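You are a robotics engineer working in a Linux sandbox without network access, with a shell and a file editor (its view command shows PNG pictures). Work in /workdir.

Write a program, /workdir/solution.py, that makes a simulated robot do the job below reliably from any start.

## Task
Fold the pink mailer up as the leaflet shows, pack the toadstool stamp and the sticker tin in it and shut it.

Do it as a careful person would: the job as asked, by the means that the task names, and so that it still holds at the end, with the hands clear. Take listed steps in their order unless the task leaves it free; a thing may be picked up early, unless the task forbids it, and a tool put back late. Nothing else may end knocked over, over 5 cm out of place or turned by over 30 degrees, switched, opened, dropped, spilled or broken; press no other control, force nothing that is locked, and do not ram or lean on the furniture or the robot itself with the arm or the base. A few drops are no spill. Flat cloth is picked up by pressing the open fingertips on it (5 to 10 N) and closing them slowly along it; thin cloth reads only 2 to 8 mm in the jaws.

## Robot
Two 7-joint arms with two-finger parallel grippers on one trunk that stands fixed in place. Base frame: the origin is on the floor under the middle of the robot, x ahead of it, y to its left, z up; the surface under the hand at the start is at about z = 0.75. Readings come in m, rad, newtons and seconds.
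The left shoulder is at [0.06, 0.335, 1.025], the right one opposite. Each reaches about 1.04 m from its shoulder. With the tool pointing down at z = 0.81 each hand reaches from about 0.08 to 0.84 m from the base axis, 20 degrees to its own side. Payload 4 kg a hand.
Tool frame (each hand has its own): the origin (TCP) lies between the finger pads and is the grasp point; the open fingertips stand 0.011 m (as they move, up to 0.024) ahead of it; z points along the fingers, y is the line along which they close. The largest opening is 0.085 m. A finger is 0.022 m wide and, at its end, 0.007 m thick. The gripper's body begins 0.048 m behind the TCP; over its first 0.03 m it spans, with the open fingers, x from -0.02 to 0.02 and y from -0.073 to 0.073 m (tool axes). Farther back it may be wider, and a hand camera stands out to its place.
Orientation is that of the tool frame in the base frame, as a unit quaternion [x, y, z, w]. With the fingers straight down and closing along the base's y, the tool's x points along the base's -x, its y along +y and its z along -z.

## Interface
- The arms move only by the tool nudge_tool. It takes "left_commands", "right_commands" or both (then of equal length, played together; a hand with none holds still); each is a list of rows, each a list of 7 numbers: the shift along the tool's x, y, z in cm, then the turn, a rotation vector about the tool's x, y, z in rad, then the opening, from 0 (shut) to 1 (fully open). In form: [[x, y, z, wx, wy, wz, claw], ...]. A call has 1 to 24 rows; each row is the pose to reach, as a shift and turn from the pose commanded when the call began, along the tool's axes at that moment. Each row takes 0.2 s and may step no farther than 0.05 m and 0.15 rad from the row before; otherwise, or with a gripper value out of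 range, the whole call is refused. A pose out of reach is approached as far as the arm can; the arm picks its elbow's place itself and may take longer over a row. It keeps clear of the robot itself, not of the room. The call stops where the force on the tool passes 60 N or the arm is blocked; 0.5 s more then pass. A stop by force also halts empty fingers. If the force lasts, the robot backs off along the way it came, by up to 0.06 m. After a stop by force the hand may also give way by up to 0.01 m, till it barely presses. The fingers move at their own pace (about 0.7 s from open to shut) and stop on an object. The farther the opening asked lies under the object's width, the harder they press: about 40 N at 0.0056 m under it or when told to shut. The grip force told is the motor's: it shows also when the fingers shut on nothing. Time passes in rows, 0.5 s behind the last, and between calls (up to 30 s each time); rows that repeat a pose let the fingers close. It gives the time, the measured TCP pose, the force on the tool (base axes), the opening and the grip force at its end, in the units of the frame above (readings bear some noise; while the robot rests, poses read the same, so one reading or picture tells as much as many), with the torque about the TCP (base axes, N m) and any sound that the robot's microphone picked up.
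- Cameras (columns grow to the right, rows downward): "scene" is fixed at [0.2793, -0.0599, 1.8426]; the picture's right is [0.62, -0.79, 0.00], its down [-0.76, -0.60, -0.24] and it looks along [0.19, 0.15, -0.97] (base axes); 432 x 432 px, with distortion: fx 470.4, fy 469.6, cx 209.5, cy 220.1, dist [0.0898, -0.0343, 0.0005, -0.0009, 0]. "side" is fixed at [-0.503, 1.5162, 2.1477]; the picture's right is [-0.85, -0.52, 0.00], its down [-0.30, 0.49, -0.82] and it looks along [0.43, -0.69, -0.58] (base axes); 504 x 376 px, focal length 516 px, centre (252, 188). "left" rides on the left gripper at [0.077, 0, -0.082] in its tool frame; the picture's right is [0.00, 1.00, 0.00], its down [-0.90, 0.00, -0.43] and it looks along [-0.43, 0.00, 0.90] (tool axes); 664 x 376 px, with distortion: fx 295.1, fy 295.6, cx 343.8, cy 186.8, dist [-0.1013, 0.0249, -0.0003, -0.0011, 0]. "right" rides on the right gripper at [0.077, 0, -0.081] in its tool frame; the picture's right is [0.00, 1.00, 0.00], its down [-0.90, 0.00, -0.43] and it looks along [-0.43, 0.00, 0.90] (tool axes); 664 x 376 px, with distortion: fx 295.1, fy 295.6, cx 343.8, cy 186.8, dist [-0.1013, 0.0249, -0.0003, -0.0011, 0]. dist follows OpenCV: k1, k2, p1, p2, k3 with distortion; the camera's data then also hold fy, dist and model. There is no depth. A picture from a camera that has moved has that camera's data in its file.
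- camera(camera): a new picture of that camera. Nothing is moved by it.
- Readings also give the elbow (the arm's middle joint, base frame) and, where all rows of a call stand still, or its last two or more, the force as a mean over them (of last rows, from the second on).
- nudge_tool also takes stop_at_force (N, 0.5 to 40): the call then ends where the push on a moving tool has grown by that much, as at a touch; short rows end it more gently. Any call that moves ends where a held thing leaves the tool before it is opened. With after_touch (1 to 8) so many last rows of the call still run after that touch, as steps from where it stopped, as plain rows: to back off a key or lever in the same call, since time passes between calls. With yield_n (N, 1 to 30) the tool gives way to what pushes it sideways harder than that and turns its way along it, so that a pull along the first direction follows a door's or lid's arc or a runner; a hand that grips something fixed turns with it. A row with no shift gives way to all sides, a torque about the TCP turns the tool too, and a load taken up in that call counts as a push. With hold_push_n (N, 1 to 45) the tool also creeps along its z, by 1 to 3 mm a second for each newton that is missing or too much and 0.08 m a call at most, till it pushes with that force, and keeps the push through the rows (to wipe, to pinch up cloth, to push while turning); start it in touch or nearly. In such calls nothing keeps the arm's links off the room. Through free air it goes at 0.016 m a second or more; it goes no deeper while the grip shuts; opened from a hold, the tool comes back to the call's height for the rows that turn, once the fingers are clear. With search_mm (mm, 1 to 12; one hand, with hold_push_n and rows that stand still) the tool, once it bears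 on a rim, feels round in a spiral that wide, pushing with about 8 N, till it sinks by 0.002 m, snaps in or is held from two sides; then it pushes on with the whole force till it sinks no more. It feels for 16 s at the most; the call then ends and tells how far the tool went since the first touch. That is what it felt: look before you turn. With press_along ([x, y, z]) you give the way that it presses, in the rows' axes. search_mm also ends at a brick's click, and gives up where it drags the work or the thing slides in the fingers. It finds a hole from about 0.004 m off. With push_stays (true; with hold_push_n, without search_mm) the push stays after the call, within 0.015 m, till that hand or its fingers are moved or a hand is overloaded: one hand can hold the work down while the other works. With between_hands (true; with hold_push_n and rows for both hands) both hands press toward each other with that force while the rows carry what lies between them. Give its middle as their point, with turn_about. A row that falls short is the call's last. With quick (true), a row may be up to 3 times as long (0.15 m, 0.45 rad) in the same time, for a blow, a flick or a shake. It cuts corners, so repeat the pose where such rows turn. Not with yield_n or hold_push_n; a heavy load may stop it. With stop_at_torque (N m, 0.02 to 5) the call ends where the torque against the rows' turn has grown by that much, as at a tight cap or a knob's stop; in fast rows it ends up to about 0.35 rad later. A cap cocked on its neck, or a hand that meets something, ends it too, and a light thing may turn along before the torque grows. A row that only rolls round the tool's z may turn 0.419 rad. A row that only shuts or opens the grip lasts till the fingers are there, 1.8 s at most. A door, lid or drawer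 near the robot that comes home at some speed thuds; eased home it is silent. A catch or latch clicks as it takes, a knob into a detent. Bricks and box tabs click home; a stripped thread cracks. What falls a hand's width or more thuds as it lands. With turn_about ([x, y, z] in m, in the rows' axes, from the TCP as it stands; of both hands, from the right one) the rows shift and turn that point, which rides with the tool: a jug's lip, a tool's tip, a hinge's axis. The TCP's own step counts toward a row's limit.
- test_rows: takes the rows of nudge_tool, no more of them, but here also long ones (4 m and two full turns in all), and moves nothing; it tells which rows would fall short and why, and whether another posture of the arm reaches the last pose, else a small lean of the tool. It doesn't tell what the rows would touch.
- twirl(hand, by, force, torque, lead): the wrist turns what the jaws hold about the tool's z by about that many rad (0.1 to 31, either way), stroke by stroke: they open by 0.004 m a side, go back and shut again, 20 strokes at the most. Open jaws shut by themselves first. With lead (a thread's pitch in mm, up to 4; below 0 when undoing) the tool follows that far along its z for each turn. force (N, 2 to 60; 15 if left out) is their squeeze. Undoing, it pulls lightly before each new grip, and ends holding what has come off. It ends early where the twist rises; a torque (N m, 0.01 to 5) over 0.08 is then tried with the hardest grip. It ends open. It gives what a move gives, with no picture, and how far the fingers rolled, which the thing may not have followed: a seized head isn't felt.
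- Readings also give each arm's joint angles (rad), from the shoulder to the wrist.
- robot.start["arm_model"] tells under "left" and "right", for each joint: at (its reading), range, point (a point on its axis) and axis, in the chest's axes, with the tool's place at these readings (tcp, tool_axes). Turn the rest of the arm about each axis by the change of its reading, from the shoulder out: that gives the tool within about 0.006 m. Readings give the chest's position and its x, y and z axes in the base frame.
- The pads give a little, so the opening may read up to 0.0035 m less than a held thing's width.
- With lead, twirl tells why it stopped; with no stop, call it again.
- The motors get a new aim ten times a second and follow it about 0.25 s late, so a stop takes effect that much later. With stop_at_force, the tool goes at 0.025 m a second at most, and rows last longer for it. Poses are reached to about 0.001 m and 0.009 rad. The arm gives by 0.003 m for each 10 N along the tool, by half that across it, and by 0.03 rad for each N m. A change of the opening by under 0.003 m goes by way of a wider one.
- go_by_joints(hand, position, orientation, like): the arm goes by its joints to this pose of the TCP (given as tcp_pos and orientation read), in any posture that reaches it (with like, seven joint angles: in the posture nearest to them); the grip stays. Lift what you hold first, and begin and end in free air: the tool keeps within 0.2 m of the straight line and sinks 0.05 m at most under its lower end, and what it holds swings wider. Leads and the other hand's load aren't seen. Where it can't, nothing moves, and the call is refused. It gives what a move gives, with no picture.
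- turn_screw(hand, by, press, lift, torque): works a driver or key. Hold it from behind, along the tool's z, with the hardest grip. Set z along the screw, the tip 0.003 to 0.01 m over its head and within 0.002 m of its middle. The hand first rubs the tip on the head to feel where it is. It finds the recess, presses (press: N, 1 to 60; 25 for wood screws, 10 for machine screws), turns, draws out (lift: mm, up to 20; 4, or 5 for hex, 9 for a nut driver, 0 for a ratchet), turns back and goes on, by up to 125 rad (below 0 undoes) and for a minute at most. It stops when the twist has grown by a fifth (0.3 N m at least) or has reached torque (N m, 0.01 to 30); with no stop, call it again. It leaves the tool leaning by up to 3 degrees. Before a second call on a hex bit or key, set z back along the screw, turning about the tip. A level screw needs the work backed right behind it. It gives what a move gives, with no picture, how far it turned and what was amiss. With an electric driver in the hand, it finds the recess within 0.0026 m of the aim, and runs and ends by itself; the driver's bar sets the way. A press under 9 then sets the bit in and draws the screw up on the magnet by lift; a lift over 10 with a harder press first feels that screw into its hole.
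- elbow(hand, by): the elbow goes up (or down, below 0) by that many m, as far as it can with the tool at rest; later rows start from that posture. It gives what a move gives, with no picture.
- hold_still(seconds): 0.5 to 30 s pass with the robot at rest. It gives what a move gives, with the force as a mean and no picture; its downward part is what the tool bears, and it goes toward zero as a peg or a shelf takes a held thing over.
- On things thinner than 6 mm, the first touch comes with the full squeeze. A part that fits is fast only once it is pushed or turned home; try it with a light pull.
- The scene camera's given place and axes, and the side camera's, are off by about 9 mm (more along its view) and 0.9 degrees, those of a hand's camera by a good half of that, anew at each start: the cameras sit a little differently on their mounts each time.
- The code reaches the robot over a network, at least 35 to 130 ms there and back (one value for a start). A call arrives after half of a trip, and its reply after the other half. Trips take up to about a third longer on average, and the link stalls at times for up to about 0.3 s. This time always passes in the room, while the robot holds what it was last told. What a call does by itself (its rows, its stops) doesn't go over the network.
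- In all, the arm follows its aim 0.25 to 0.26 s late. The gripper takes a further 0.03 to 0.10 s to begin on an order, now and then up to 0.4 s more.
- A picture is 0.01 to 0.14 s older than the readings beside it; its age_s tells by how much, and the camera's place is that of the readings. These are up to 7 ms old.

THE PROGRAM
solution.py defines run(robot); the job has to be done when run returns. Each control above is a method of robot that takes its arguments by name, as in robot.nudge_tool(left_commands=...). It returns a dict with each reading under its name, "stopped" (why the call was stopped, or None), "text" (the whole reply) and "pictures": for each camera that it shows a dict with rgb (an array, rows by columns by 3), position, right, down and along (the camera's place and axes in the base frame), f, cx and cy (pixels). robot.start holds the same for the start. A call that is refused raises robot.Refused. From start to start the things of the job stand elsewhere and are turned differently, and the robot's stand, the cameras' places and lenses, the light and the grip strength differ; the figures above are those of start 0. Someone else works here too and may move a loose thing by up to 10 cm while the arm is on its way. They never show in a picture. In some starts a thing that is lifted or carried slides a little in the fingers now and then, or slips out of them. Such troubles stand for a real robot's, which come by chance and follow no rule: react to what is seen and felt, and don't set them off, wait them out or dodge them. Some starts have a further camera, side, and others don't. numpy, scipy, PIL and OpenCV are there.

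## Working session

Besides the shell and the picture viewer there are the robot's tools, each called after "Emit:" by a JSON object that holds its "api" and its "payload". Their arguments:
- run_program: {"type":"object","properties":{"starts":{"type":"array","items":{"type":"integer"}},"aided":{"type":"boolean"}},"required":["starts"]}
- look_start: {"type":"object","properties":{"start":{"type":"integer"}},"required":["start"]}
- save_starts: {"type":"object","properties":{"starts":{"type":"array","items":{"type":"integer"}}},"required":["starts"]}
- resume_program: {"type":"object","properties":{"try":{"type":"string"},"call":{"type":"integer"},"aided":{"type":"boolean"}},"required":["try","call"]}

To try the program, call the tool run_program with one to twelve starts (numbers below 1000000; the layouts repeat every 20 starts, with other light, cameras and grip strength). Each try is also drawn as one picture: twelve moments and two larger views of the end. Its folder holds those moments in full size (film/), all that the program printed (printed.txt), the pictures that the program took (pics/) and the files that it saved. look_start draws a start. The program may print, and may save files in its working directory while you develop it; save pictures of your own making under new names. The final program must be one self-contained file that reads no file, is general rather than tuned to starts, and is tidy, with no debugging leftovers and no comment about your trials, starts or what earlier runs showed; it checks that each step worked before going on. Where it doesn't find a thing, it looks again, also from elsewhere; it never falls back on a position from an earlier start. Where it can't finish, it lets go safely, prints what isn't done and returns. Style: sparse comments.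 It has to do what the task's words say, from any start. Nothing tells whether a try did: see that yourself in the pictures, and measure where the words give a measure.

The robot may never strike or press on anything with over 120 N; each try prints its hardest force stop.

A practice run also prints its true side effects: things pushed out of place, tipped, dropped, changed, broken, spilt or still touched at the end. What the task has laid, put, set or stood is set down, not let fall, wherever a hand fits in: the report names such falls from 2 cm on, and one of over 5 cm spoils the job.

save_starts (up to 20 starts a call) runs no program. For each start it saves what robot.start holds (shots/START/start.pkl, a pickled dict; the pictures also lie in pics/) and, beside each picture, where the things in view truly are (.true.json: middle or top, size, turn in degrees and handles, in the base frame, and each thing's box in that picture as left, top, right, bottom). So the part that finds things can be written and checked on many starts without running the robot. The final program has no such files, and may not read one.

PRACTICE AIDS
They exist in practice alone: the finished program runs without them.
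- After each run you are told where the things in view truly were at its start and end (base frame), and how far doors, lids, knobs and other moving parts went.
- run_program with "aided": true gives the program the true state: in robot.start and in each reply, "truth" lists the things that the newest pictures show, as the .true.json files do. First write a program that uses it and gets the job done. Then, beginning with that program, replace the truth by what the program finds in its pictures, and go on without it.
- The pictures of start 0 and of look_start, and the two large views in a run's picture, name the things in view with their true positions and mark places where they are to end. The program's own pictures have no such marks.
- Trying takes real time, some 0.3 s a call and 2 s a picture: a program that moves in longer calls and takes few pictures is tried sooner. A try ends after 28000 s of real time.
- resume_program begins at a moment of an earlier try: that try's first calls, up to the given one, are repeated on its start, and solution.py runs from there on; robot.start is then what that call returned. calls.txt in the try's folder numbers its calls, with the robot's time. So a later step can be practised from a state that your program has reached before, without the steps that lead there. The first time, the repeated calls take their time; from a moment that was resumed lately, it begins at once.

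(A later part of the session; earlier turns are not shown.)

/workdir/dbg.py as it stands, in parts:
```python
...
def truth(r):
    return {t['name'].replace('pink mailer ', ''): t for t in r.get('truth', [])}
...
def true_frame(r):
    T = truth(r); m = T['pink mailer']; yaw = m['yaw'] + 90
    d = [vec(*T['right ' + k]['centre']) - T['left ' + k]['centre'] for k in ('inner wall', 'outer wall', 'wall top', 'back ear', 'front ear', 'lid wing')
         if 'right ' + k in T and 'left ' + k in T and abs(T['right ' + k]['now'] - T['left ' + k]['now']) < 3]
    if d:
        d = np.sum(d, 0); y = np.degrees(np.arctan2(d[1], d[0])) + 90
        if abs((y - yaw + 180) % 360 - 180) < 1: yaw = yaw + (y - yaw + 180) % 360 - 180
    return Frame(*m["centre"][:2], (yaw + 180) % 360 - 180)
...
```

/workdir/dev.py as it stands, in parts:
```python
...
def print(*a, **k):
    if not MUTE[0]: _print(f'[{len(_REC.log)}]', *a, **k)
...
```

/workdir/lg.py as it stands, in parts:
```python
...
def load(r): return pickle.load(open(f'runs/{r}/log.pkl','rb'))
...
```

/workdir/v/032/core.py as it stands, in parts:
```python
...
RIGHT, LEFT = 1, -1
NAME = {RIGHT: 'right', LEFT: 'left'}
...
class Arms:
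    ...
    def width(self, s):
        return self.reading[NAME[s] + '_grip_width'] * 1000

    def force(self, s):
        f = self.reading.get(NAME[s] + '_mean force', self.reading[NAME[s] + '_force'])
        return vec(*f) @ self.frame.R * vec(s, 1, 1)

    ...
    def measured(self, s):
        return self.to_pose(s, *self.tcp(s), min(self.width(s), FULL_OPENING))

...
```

```bash
cd /workdir; cat > summ.sh <<'E'
#!/bin/bash
for d in runs/$1_start*; do echo "== $d $(grep -c . $d/printed.txt)"; grep -E "trouble|Stopped|Traceback|Error|folded, packed|STOP|!!" $d/printed.txt | grep -v "heard click" | cut -c1-150; grep "> " $d/printed.txt | sed 's/.*> //' | uniq -c | awk '$1>1' ; done
E
chmod +x summ.sh; ./summ.sh 033
```

```text
== runs/033_start40 149
[423] The mailer is folded, packed and shut.
      2 shut the lid
== runs/033_start42 150
[437] The mailer is folded, packed and shut.
      2 shut the lid
== runs/033_start43 169
[25]   STOP stopped in row 11 (left hand): the held thing left the tool; the commanded pose is now the measured one
[25] trouble when trying to move the toadstool stamp out of the way: stopped in row 11 (left hand): the held thing left the tool; the commanded pose i
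[35] trouble when trying to move the toadstool stamp out of the way: the toadstool stamp is not in the fingers
[461] The mailer is folded, packed and shut.
      3 move the toadstool stamp out of the way
      2 shut the lid
== runs/033_start47 156
[437] The mailer is folded, packed and shut.
      2 shut the lid
== runs/033_start48 168
[39]   STOP stopped in row 1 (right hand): the held thing left the tool; the commanded pose is now the measured one
[39] trouble when trying to move the sticker tin out of the way: stopped in row 1 (right hand): the held thing left the tool; the commanded pose is no
[423]   STOP stopped in row 19 (right hand): the held thing left the tool; the commanded pose is now the measured one
[470]   STOP stopped in row 6 (right hand): the held thing left the tool; the commanded pose is now the measured one
[479] Stopped: could not shut the lid. Not done: shut the lid.
      2 move the sticker tin out of the way
      3 shut the lid
== runs/033_start50 174
[415]   STOP stopped in row 16 (right hand): the held thing left the tool; the commanded pose is now the measured one
[470] Stopped: could not shut the lid. Not done: shut the lid.
      3 shut the lid
== runs/033_start51 146
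[403] The mailer is folded, packed and shut.
== runs/033_start52 160
[385]   STOP stopped in row 15 (right hand): the held thing left the tool; the commanded pose is now the measured one
[386]   STOP stopped in row 6 (right hand): the held thing left the tool; the commanded pose is now the measured one
[411]   STOP stopped in row 6 (right hand): the held thing left the tool; the commanded pose is now the measured one
[433]   STOP stopped in row 6 (right hand): the held thing left the tool; the commanded pose is now the measured one
[442] Stopped: could not shut the lid. Not done: shut the lid.
      3 shut the lid
```

```bash
cd /workdir
cat > cl.py <<'E'
from ev import *
L=load(sys.argv[1])['log']; T={}; keys=sys.argv[4].split(',') if len(sys.argv)>4 else ['lid','tuck flap','back wall','front wall']
for i in range(int(sys.argv[2])-1,min(len(L),int(sys.argv[3]))):
    n,k,r=L[i]
    if isinstance(r,str): print(i+1,r); continue
    T.update(truth(r)); f=true_frame({'truth':list(T.values())})
    if n=='camera': continue
    A=Arms.__new__(Arms); A.frame=f; A.reading=r; o=''
    for s in NAME:
        c=k.get(NAME[s]+'_commands')
        if c: p=A.measured(s); o+=f" {NAME[s][0]}[{len(c)}] g{c[0][6]*85.4:.0f}..{c[-1][6]*85.4:.0f} w{A.width(s):.1f} gf{r[NAME[s]+'_grip_force']:.0f} {p.tip.round(0)} F{A.force(s).round(0)}"
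    print(i+1,n[:5],f"t{r['time']:.1f}",o,*[f"{x[:2]}={truth(r)[x]['now']:.0f}" for x in keys if x in truth(r)],(r['stopped'] or '')[:18], 'hF',A.force(LEFT).round(0))
E
python3 cl.py 033_start48 421 426; python3 cl.py 033_start50 413 418; python3 cl.py 033_start52 383 389;  python3 cl.py 033_start51 389 394;  python3 cl.py 033_start47 402 407
```

```text
421 nudge t799.5  l[4] g0..0 w0.1 gf28 [ 94. -14.  59.] F[ 0. -1. 18.] li=-1 tu=45 ba=87 fr=87  hF [ 0. -1. 18.]
422 nudge t803.3  r[15] g4..44 w43.4 gf0 [  6.  58. 208.] F[-1. -0. -0.] li=-1 tu=45 ba=87 fr=87  hF [-0. -1. 17.]
423 nudge t807.8  r[24] g34..38 w39.5 gf1 [  4. -32. 112.] F[ 1. -0.  1.] li=65 tu=63 fr=87 stopped in row 19  hF [ 1. -1.  0.]
424 nudge t810.6  r[10] g40..37 w38.0 gf0 [  1. -45.  81.] F[-1. -1.  1.] l[10] g0..0 w0.1 gf28 [ 95. -19.  59.] F[-2.  1. 16.] li=81 tu=64 fr=87  hF [-2.  1. 16.]
425 nudge t812.7  r[7] g46..80 w80.1 gf1 [  0. -64.  70.] F[1. 1. 1.] li=80 tu=48 fr=87  hF [-1.  1. 17.]
426 nudge t814.6  r[6] g80..80 w80.2 gf2 [ -1. -70.  66.] F[ 0. -0.  4.] li=89 tu=37 fr=87  hF [-1.  1. 16.]
413 nudge t758.5  l[4] g0..0 w0.0 gf10 [ 94. -15.  59.] F[ 1. -1. 16.] li=-1 tu=44 ba=88 fr=87  hF [ 1. -1. 16.]
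414 nudge t762.3  r[14] g4..44 w43.8 gf0 [  6.  57. 207.] F[-0.  0. -0.] li=-1 tu=44 ba=88 fr=87  hF [ 1. -1. 18.]
415 nudge t766.3  r[24] g34..38 w40.9 gf1 [  3. -20. 127.] F[ 2. -1.  2.] li=48 tu=79 fr=87 stopped in row 16  hF [1. 1. 1.]
416 nudge t769.8  r[13] g41..37 w38.0 gf1 [  2. -45.  80.] F[-0. -2.  2.] l[13] g0..0 w0.0 gf10 [ 94. -19.  59.] F[ 0. -1. 17.] li=78 tu=71 fr=87  hF [ 0. -1. 17.]
417 nudge t771.9  r[7] g46..80 w80.6 gf1 [  1. -63.  71.] F[1. 1. 1.] li=76 tu=48 fr=87  hF [ 1. -1. 18.]
418 nudge t773.8  r[6] g80..80 w80.9 gf1 [  1. -69.  65.] F[ 0. -0.  4.] li=86 tu=38 fr=87  hF [ 0. -1. 18.]
383 nudge t731.9  l[4] g0..0 w0.0 gf32 [ 93. -15.  60.] F[ 1. -1. 18.] li=-1 tu=44 ba=88 fr=86  hF [ 1. -1. 18.]
384 nudge t735.5  r[14] g4..44 w43.8 gf0 [  6.  57. 207.] F[ 1. -0.  0.] li=-1 tu=44 ba=88 fr=86  hF [-0. -2. 18.]
385 nudge t739.3  r[24] g34..38 w41.4 gf0 [  7.  -6. 137.] F[ 0. -2.  3.] li=27 tu=99 ba=91 fr=86 stopped in row 15  hF [-0. -1.  4.]
386 nudge t741.1  r[14] g41..37 w41.1 gf3 [  6. -27. 113.] F[ 0. -1.  2.] l[14] g0..0 w0.0 gf33 [ 93. -20.  60.] F[ 2. -1.  2.] li=47 tu=97 fr=86 stopped in row 6 ( hF [ 2. -1.  2.]
387 nudge t744.0  r[10] g40..37 w37.7 gf3 [  6. -43.  80.] F[-1. -1.  3.] l[10] g0..0 w0.0 gf33 [ 93. -21.  60.] F[ 1. -1. 20.] li=72 tu=88 fr=89  hF [ 1. -1. 20.]
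388 nudge t746.1  r[7] g46..80 w80.0 gf2 [  6. -61.  69.] F[0. 1. 1.] li=72 tu=55 fr=89  hF [ 1. -1. 20.]
389 nudge t748.0  r[6] g80..80 w80.0 gf2 [  5. -67.  64.] F[-0.  0.  4.] li=85 tu=50 fr=89  hF [ 0. -2. 20.]
389 nudge t749.1  l[4] g0..0 w0.1 gf13 [ 93. -17.  60.] F[ 0. -1. 16.] li=0 tu=44 ba=87 fr=86  hF [ 0. -1. 16.]
390 nudge t752.6  r[14] g4..44 w44.5 gf0 [  5.  57. 206.] F[-0.  0.  1.] li=0 tu=44 ba=87 fr=86  hF [ 0. -1. 15.]
391 nudge t758.9  r[24] g34..38 w39.2 gf5 [  6. -34.  86.] F[-1.  0.  3.] li=65 tu=104 fr=86  hF [ 0. -1. 15.]
392 nudge t760.1  r[3] g37..37 w38.7 gf4 [  6. -35.  82.] F[-1. -1.  2.] li=68 tu=104 fr=86  hF [ 0. -1. 16.]
393 nudge t762.2  r[7] g46..80 w80.4 gf2 [  6. -54.  72.] F[1. 1. 2.] li=69 tu=101 fr=86  hF [ 1. -1. 16.]
394 nudge t764.2  r[6] g80..80 w79.3 gf0 [  5. -61.  63.] F[ 0. -1.  1.] li=85 tu=93 fr=86  hF [ 1. -1. 16.]
402 nudge t726.7  l[4] g0..0 w0.0 gf32 [ 93. -17.  60.] F[ 0. -2. 14.] li=-1 tu=44 ba=88 fr=86  hF [ 0. -2. 14.]
403 nudge t730.1  r[14] g4..44 w44.2 gf0 [  7.  56. 207.] F[0. 0. 1.] li=-1 tu=44 ba=88 fr=86  hF [ 1. -2. 14.]
404 nudge t735.7  r[24] g34..38 w38.8 gf2 [  7. -36.  86.] F[-0. -3.  3.] li=66 tu=101 fr=86  hF [-1. -1. 15.]
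405 nudge t737.4  r[3] g37..37 w37.7 gf2 [  7. -37.  80.] F[-0. -1.  2.] li=70 tu=101 fr=86  hF [ 1. -2. 14.]
406 nudge t739.5  r[7] g46..80 w79.9 gf2 [  7. -55.  71.] F[-1.  1.  2.] li=70 tu=101 fr=86  hF [ 1. -2. 14.]
407 nudge t741.2  r[6] g80..80 w79.7 gf0 [  7. -60.  63.] F[-1. -0.  2.] li=86 tu=93 fr=86  hF [ 1. -1. 14.]
```

```bash
cd /workdir
grep -l push_stays runs/*/solution.py | tr '\n' ' '; python3 - <<'E'
import pickle,glob
for f in sorted(glob.glob('runs/0[01]*/log.pkl')):
    try: L=pickle.load(open(f,'rb'))['log']
    except Exception as e: continue
    stay=None
    for i,(n,k,r) in enumerate(L):
        if isinstance(r,str): continue
        for h in ('left','right'):
            if h+'_commands' in k:
                if k.get('push_stays'): stay=h; print(f,i+1,'stay',h,k.get('hold_push_n'),r[h+'_force'])
                elif stay==h: stay=None
        if stay and r.get('stopped'): print('   ',i+1,r['stopped'][:70],r[stay+'_force'], L[i+1][2].get(stay+'_force') if i+1<len(L) and not isinstance(L[i+1][2],str) else '')
E
for s in 48 50 52; do grep -m1 "> shut the lid" runs/033_start$s/printed.txt; done
```

```text
[412] > shut the lid
[405] > shut the lid
[374] > shut the lid
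```

```bash
cd /workdir && ls && wc -l core.py model.py things.py dbg.py eyes.py steps.py job.py dev.py && cat mk.sh
```

```text
__pycache__
cl.py
coll.py
core.py
cstat.py
cstat_lib.py
dbg.py
dev.py
earopt.py
earsearch.py
ev.py
ev2.py
ev3.py
ev4.py
exp.py
eyes.py
fold.py
geo.py
ik.py
job.py
lg.py
lib0.py
mjob.py
mk.sh
mock.py
model.py
mshort.sh
mtest.py
mtest2.py
pics
runs
shots
showlooks.py
shut.py
solution.py
start0
steps.py
summ.sh
t1.py
t2.py
t3.py
t4.py
t5.py
t6.py
t7.py
t8.py
t9.py
tab.py
teyes.py
th.py
things.py
tools.py
top.py
v
  248 core.py
   55 model.py
   11 things.py
   35 dbg.py
  317 eyes.py
  419 steps.py
  211 job.py
   43 dev.py
 1339 total
#!/bin/bash
# usage: mk.sh [try@call ...]   (EXTRA=file appends a test driver)
cd /workdir
R="REPLAY = ["; for a in "$@"; do R="$R('${a%@*}', ${a#*@}), "; done; R="$R]"
( cat core.py model.py things.py dbg.py eyes.py steps.py job.py $EXTRA; echo; echo "$R"; cat dev.py ) > solution.py
python3 -m py_compile solution.py
```

```bash
cd /workdir && cat core.py && cat job.py
```

```text
import re
from contextlib import suppress

import numpy as np
import cv2
from scipy.spatial.transform import Rotation

RIGHT, LEFT = 1, -1
NAME = {RIGHT: 'right', LEFT: 'left'}
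FULL_OPENING = 85.4
TABLE = 0.75


class Failed(Exception):
    pass


def vec(*a):
    return np.array(a, float)


def rot(axis, degrees):
    axis = np.asarray(axis, float)
    return Rotation.from_rotvec(axis / np.linalg.norm(axis) * np.radians(degrees)).as_matrix()


def cs(degrees):
    return np.cos(np.radians(degrees)), np.sin(np.radians(degrees))


U, V, W = np.eye(3)


def tip_length(opening):
    """How far the fingertips stand ahead of the TCP (mm)."""
    return np.sqrt(57.5 ** 2 - (37 - (FULL_OPENING - opening) / 2) ** 2) - 33


def attitude(out=0.0, back=0.0, azimuth=90.0):
    """Axes of a right hand leaning to +u and +v, its camera turned from +v toward -u."""
    lean = Rotation.from_rotvec(np.radians([-back, out, 0])).as_matrix()
    return lean @ rot(W, azimuth) @ np.array([V, U, -W]).T


def attitude_angles(R):
    axis = np.cross(W, -R[:, 2])
    size = np.linalg.norm(axis)
    lean = axis * np.arctan2(size, -R[2, 2]) / max(size, 1e-12)
    x = Rotation.from_rotvec(-lean).apply(R[:, 0].copy())
    azimuth = (np.degrees(np.arctan2(-x[0], x[1])) + 120) % 360 - 120
    return vec(np.degrees(lean[1]), -np.degrees(lean[0]), azimuth)


class Pose:
    """Middle of the fingertips, tool axes and opening of a hand (mm; a left hand is mirrored)."""

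    def __init__(self, at, R, opening=0.0, point=(0, 0, 0)):
        self.R = R if np.ndim(R) == 2 else attitude(*R)
        self.tip = np.asarray(at, float) - self.R @ np.asarray(point, float)
        self.opening = opening

    def moved(self, u=0.0, v=0.0, w=0.0, along=0.0, opening=None):
        return Pose(self.tip + vec(u, v, w) + along * self.R[:, 2], self.R,
                    self.opening if opening is None else opening)

    def lowest(self):
        return self.tip[2] - 11 * abs(self.R[2, 0]) - (self.opening / 2 + 7) * abs(self.R[2, 1])

    def at_height(self, w):
        return self.moved(w=w - self.lowest())


class Frame:
    """A place on the table: u to the right, v ahead (the mailer's lid side), w up, in mm."""

    def __init__(self, x, y, turn=0.0):
        self.origin = vec(x, y, TABLE)
        self.turn = turn
        self.R = rot(W, turn - 90)

    def to_world(self, p):
        return self.origin + np.asarray(p, float) @ self.R.T / 1000

    def to_local(self, p):
        return (np.asarray(p, float) - self.origin) @ self.R * 1000


class Linkage:
    """Predicts where an arm will put its elbow."""

    def __init__(self, model, chest):
        self.zero = vec(*model['at'])
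        self.points = np.array(model['point']) + chest
        self.axes = np.array(model['axis']) / np.linalg.norm(model['axis'], axis=1)[:, None]
        self.tool = vec(*model['tcp']) + chest, np.array(model['tool_axes']).T

    def forward(self, joints):
        R, t, points, axes = np.eye(3), np.zeros(3), [], []
        for p, a, r in zip(self.points, self.axes,
                           Rotation.from_rotvec(self.axes * (joints - self.zero)[:, None]).as_matrix()):
            points.append(R @ p + t)
            axes.append(R @ a)
            R, t = R @ r, t + R @ (p - r @ p)
        return R @ self.tool[0] + t, R @ self.tool[1], np.array(points), np.array(axes)

    def elbows(self, joints, rows):
        for p, R, _ in rows:
            for _ in range(3):
                t, now, points, axes = self.forward(joints)
                J = np.vstack([np.cross(axes, t - points).T, axes.T])
                error = np.r_[p - t, Rotation.from_matrix(R @ now.T).as_rotvec()]
                joints = joints + J.T @ np.linalg.solve(J @ J.T + 1e-5 * np.eye(6), error)
            yield points[3]


class Arms:
    ELBOW_ROOM = {RIGHT: 0.43, LEFT: 0.58}
    POSTURE = [-0.3, 0.65, -0.6, 1.2, 0.05, 1.5, 2.55]

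    def __init__(self, robot, frame, watch):
        self.robot = robot
        self.frame = frame
        self.watch = watch
        self.reading = robot.start
        self.sounds = ''
        chest = vec(*robot.start['chest position'])
        self.linkage = {s: Linkage(robot.start['arm_model'][NAME[s]], chest) for s in NAME}
        self.aim = {s: self.tcp(s) for s in NAME}
        self.opening = {s: min(self.width(s), FULL_OPENING) for s in NAME}

    def tcp(self, s):
        return (vec(*self.reading[NAME[s] + '_tcp_pos']),
                Rotation.from_quat(self.reading[NAME[s] + '_orientation']).as_matrix())

    def joints(self, s):
        return vec(*self.reading[NAME[s] + '_joint angles'])

    def width(self, s):
        return self.reading[NAME[s] + '_grip_width'] * 1000

    def force(self, s):
        f = self.reading.get(NAME[s] + '_mean force', self.reading[NAME[s] + '_force'])
        return vec(*f) @ self.frame.R * vec(s, 1, 1)

    def to_pose(self, s, p, R, opening):
        tip = self.frame.to_local(p + R[:, 2] * tip_length(opening) / 1000) * vec(s, 1, 1)
        return Pose(tip, np.diag([s, 1, 1]) @ self.frame.R.T @ R @ np.diag([1, s, 1]), opening)

    def from_pose(self, s, pose):
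        R = self.frame.R @ np.diag([s, 1, 1]) @ pose.R @ np.diag([1, s, 1])
        tip = self.frame.to_world(pose.tip * vec(s, 1, 1))
        return tip - R[:, 2] * tip_length(pose.opening) / 1000, R, pose.opening

    def aimed(self, s):
        return self.to_pose(s, *self.aim[s], self.opening[s])

    def measured(self, s):
        return self.to_pose(s, *self.tcp(s), min(self.width(s), FULL_OPENING))

    def track(self, s, poses, step, turn):
        """Rows of at most `step` mm and `turn` degrees through the poses."""
        def angles(pose):
            return attitude_angles(rot(W, s * self.frame.turn) @ pose.R)

        rows, a = [], self.aimed(s)
        for b in poses:
            ea, eb = angles(a), angles(b)
            n = max(1, int(np.ceil(max(np.linalg.norm(b.tip - a.tip) / step,
                                       np.linalg.norm(eb - ea) / turn) - 1e-6)))
            for t in np.arange(1, n + 1) / n:
                R = rot(W, -s * self.frame.turn) @ attitude(*(ea + t * (eb - ea)))
                between = Pose(a.tip + t * (b.tip - a.tip), R, a.opening + t * (b.opening - a.opening))
                rows.append(self.from_pose(s, between))
            a = b
        return rows

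    def commands(self, s, rows):
        p0, R0 = self.aim[s]
        return [[*map(float, (p - p0) @ R0 * 100), *map(float, Rotation.from_matrix(R0.T @ R).as_rotvec()),
                 float(np.clip(opening / FULL_OPENING, 0, 1))] for p, R, opening in rows]

    def rows_with_room(self, s, rows):
        """How many rows can run before the elbow swings out toward the furniture."""
        elbows = self.linkage[s].elbows(self.joints(s), rows)
        limit = max(self.ELBOW_ROOM[s], -s * self.reading[NAME[s] + '_elbow'][1] + 0.005)
        return next((i for i, elbow in enumerate(elbows) if -s * elbow[1] > limit), len(rows))

    def straighten(self, s):
        """Brings the arm back to its usual posture where it has drifted from it."""
        if np.abs(self.joints(s) - self.POSTURE)[[0, 2, 4]].max() > 0.25:
            p, R = self.aim[s]
            self.reading = self.robot.go_by_joints(hand=NAME[s], position=p.tolist(), like=self.POSTURE,
                                                   orientation=Rotation.from_matrix(R).as_quat().tolist())
            note(self)

    def play(self, tracks, rest=0, carrying=False, **options):
        n = max(map(len, tracks.values())) + rest
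        tracks = {s: t + t[-1:] * (n - len(t)) for s, t in tracks.items()}
        while n:
            m = min(n, 24)
            for s, t in tracks.items():
                for _ in range(3):
                    if self.rows_with_room(s, t[:m]) < min(m, 3) and self.joints(s)[5] > 0.35:
                        self.reading = self.robot.elbow(hand=NAME[s], by=0.02)
                m = max(1, self.rows_with_room(s, t[:m]))
            self.reading = self.robot.nudge_tool(**{NAME[s] + '_commands': self.commands(s, t[:m])
                                                    for s, t in tracks.items()}, **options)
            self.sounds += str(self.reading.get('heard', ''))
            note(self)
            stopped = self.reading['stopped']
            if stopped:
                for s in NAME:
                    tracks.setdefault(s, [(*self.aim[s], self.opening[s])] * n)
                    self.aim[s] = self.tcp(s)
                if carrying or 'left the tool' not in stopped:
                    raise Failed(stopped)
                m = max(0, int(re.search(r'row (\d+)', stopped).group(1)) - 2)
            elif any('out of reach' in key for key in self.reading):
                self.aim = {s: self.tcp(s) for s in NAME}
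                raise Failed('a pose was out of reach')
            else:
                for s, t in tracks.items():
                    self.aim[s], self.opening[s] = t[m - 1][:2], t[m - 1][2]
            n -= m
            tracks = {s: t[m:] for s, t in tracks.items()}

    def move(self, s, *poses, **options):
        self.move_both({s: poses}, **options)

    def move_both(self, paths, step=30.0, turn=7.0, **options):
        self.play({s: self.track(s, poses, step, turn) for s, poses in paths.items()}, **options)

    def approach(self, poses, distance=100.0):
        """Comes down on the mailer, and looks on the way that it is still in its place."""
        for along, step in ((-distance, 30), (0, 11)):
            self.move_both({s: [pose.moved(along=along)] for s, pose in poses.items()}, step=step)
            self.watch()

    def carry(self, poses, goal):
        """Keeps the hands' poses while the frame slides to the goal."""
        start, tracks = self.frame, {s: [] for s in poses}
        n = int(np.linalg.norm(goal.origin - start.origin) * 70 + abs(goal.turn - start.turn) / 7) + 1
        for t in np.arange(1, n + 1) / n:
            self.frame = Frame(*(start.origin + t * (goal.origin - start.origin))[:2],
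                               start.turn + t * (goal.turn - start.turn))
            for s, pose in poses.items():
                tracks[s].append(self.from_pose(s, pose))
        self.play(tracks, rest=2)


WORK_PLACE = Frame(0.52, 0.07)
CLEARED = {RIGHT: (0.32, 0.37), LEFT: (0.385, 0.42)}
SURVEY = Pose((150, 0, 270), (8, 0, 90)), Pose((200, 0, 250), (14, -4, 15))


class Job:
    def __init__(self, robot):
        self.robot = robot
        self.eyes = Eyes(robot)
        self.arms = Arms(robot, Frame(0.45, 0.02), self.watch)
        self.place = WORK_PLACE
        self.loose = [STAMP, TIN]

    def angle(self, *name):
        return self.eyes.angles.get(name if len(name) > 1 else name[0], 0.0)

    def watch(self):
        if self.eyes.mailer_moved():
            raise Failed('the mailer has been moved')

    def look_round(self, found):
        """Looks again from elsewhere until something is found, and tells if it is."""
        arms = self.arms
        if found():
            return True
        arms.frame = Frame(0.48, 0.04)
        for pose in SURVEY:
            arms.move_both({s: [pose] for s in NAME}, step=42, turn=8)
            self.eyes.look()
            if success := found():
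                break
        stand_by(arms, 0.48, 0.04)
        arms.frame = self.eyes.frame
        return success

    def look(self, expected={}, near=None):
        near = near or self.eyes.frame
        stand_by(self.arms, *near.origin[:2])
        self.eyes.look()
        if not self.look_round(lambda: self.eyes.follow(near, expected)):
            raise Failed('the mailer cannot be made out')
        self.arms.frame = self.eyes.frame
        show(self)

    def find(self, thing):
        if not self.look_round(lambda: self.eyes.spot(thing, self.eyes.views)):
            raise Failed(f'the {thing.name} is not to be seen')
        return self.eyes.frame.to_local(thing.place.origin)

    def survey(self):
        """Finds the flat blank and trues the cameras on it."""
        arms, eyes = self.arms, self.eyes
        for _ in range(3):
            stand_by(arms, 0.45, 0.02)
            eyes.look()
            if not self.look_round(eyes.find_blank):
                continue
            views = eyes.views
            x, y, _ = eyes.frame.to_world((0, 50, 0))
            arms.frame = Frame(np.clip(x, 0.46, 0.52), np.clip(y, 0, 0.08))
            for pose in SURVEY:
                arms.move_both({s: [pose] for s in NAME}, step=42, turn=8)
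                views = views + eyes.take(*NAME.values())
            if eyes.calibrate(views):
                for thing in self.loose:
                    eyes.spot(thing, views)
                return self.look()
        raise Failed('the flat blank is not to be seen')

    def achieve(self, what, done, step, expected={}, tries=3, near=None, prepare=True):
        """Repeats a step until a look shows that it has worked."""
        for attempt in range(tries + 1):
            if done():
                return
            if attempt == tries:
                raise Failed(f'could not {what}')
            if prepare:
                self.prepare()
            print('>', what)
            try:
                step()
            except Failed as trouble:
                print(f'trouble when trying to {what}: {trouble}')
                withdraw(self.arms)
            self.look(expected, near)

    def in_place(self):
        frame = self.eyes.frame
        return np.linalg.norm(frame.origin - self.place.origin) < 0.025 and abs(frame.turn - self.place.turn) < 12

    def free_place(self, thing):
        """Where to put a thing that lies in the way of the folding; None if it does not."""
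        x, y, _ = thing.place.origin
        s = RIGHT if y < self.eyes.frame.origin[1] else LEFT
        edge = np.clip(0.3 - s * self.eyes.frame.to_world((0, 50, 0))[1], *CLEARED[s])
        if -s * y < edge:
            return Frame(np.clip(x, 0.43, 0.55), -s * (edge + 0.035))

    def prepare(self):
        """Clears the table round the mailer and slides it to where the hands work on it."""
        for thing in self.loose:
            def clear():
                if not self.eyes.spot(thing, self.eyes.views) and not thing.place:
                    self.find(thing)
                return not self.free_place(thing)
            self.achieve(f'move the {thing.name} out of the way', clear, lambda: self.put_away(thing), tries=5, prepare=False)
        wall = self.angle('wall', BACK)
        if wall < 8:
            slide = lambda: slide_flat(self.arms, self.place)
        elif wall > 65 and self.angle('tuck') < 15:
            slide = lambda: slide_standing(self.arms, RIGHT if self.eyes.frame.turn < 0 else LEFT, self.place, wall)
        else:
            return
        self.achieve('slide the mailer within reach', self.in_place, slide, near=self.place, prepare=False)

    def take(self, thing):
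        """Looks at the thing from right above, or from other sides if it glares, and picks it up."""
        arms = self.arms
        s = RIGHT if thing.place.origin[1] < self.eyes.frame.origin[1] else LEFT
        for swivel, higher in ((0, 0), (70, 20), (35, 110)):
            arms.move(s, above(arms, s, thing, swivel).moved(w=higher), step=42, turn=8)
            if self.eyes.spot(thing, self.eyes.take(NAME[s])):
                pick(arms, s, thing)
                return s
        thing.place = None
        raise Failed(f'the {thing.name} is not where it was')

    def put_away(self, thing):
        s = self.take(thing)
        place = self.free_place(thing) or thing.place
        park(self.arms, s, thing, place)
        thing.place = place

    def fold_walls(self):
        arms = self.arms
        s = RIGHT if self.eyes.frame.turn < 0 else LEFT
        for e, label, hand, self.place in ((BACK, 'back', s, Frame(0.41, 0.05 * s, -54 * s)), (FRONT, 'front', RIGHT, WORK_PLACE)):
            self.achieve(f'lift the {label} wall', lambda: self.angle('wall', e) > 25,
                         lambda: start_wall(arms, hand, e), {('wall', e): 43}, tries=4)
            self.achieve(f'stand the {label} wall up', lambda: self.angle('wall', e) > 75,
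                         lambda: overfold_wall(arms, hand, e, self.angle('wall', e)), {('wall', e): 84, **{('ear', s, e): -15 for s in NAME}})

    def fold_ears(self):
        for s in NAME:
            def open_ears():
                return [e for e in (BACK, FRONT) if self.angle('ear', s, e) < 70]
            self.achieve(f'fold the {NAME[s]} ears in', lambda: not open_ears(),
                         lambda: fold_ears(self.arms, s, open_ears()), {('ear', s, e): 89 for e in (BACK, FRONT)})

    def fold_sides(self):
        arms = self.arms
        for s in NAME:
            self.achieve(f'lift the {NAME[s]} outer wall', lambda: self.angle('outer', s) > 22,
                         lambda: start_side(arms, s), {('outer', s): 42}, tries=4)
        clicked = set()

        def roll(s):
            if clicked:
                hold_wall(arms, -s, 0, -4)
            else:
                hold_ear(arms, -s, self.angle('wall', BACK))
                right_front_wall(arms, s)
            if roll_side(arms, s, self.angle('outer', s)):
                clicked.add(s)
            unpinch(arms, -s, 36 if -s in clicked else 24)

        for s in NAME:
            self.achieve(f'click the {NAME[s]} inner wall home', lambda: s in clicked and self.angle('outer', s) > 80,
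                         lambda: roll(s), {('outer', s): 90, ('top', s): 82, ('inner', s): 98, ('wall', BACK): 89, ('wall', FRONT): 86})

    def pack(self):
        """The stamp goes in first and is pushed to the left, which leaves room for the fingers round the tin."""
        def inside(thing):
            u, v, _ = self.find(thing)
            return abs(u) < 70 and abs(v) < 40

        self.loose = []
        self.achieve('pack the stamp', lambda: inside(STAMP),
                     lambda: put_inside(self.arms, self.take(STAMP), STAMP, -14), tries=5)
        self.achieve('make room for the tin', lambda: self.find(STAMP)[0] < -38,
                     lambda: push_aside(self.arms, LEFT, STAMP, 41))
        self.achieve('pack the tin', lambda: inside(TIN),
                     lambda: put_inside(self.arms, self.take(TIN), TIN, 18), tries=5)

    def shut(self):
        arms = self.arms
        for s in NAME:
            self.achieve(f'fold the {NAME[s]} wing', lambda: self.angle('wing', s) > 80,
                         lambda: fold_wing(arms, s), {('wing', s): 91})
        self.achieve('crease the tuck flap', lambda: self.angle('tuck') > 30, lambda: crease_tuck(arms, RIGHT), {'tuck': 44})
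        shut = {'lid': 91, 'tuck': 89, ('wing', RIGHT): 91, ('wing', LEFT): 91}
        self.achieve('shut the lid', lambda: self.angle('lid') > 85 and min(map(self.angle, shut)) > 70,
                     lambda: shut_lid(arms, RIGHT, self.angle('lid')), shut)


def run(robot):
    job = Job(robot)
    stages = [(job.survey, 'find the mailer'), (job.fold_walls, 'fold the front and back walls'),
              (job.fold_ears, 'fold the ears'), (job.fold_sides, 'fold the side walls'),
              (job.pack, 'pack the stamp and the tin'), (job.shut, 'shut the lid')]
    for i, (stage, _) in enumerate(stages):
        try:
            stage()
        except (Failed, robot.Refused) as trouble:
            print(f'Stopped: {trouble}. Not done: ' + ', '.join(words for _, words in stages[i:]) + '.')
            with suppress(Failed, robot.Refused):
                withdraw(job.arms)
            return
    print('The mailer is folded, packed and shut.')
```

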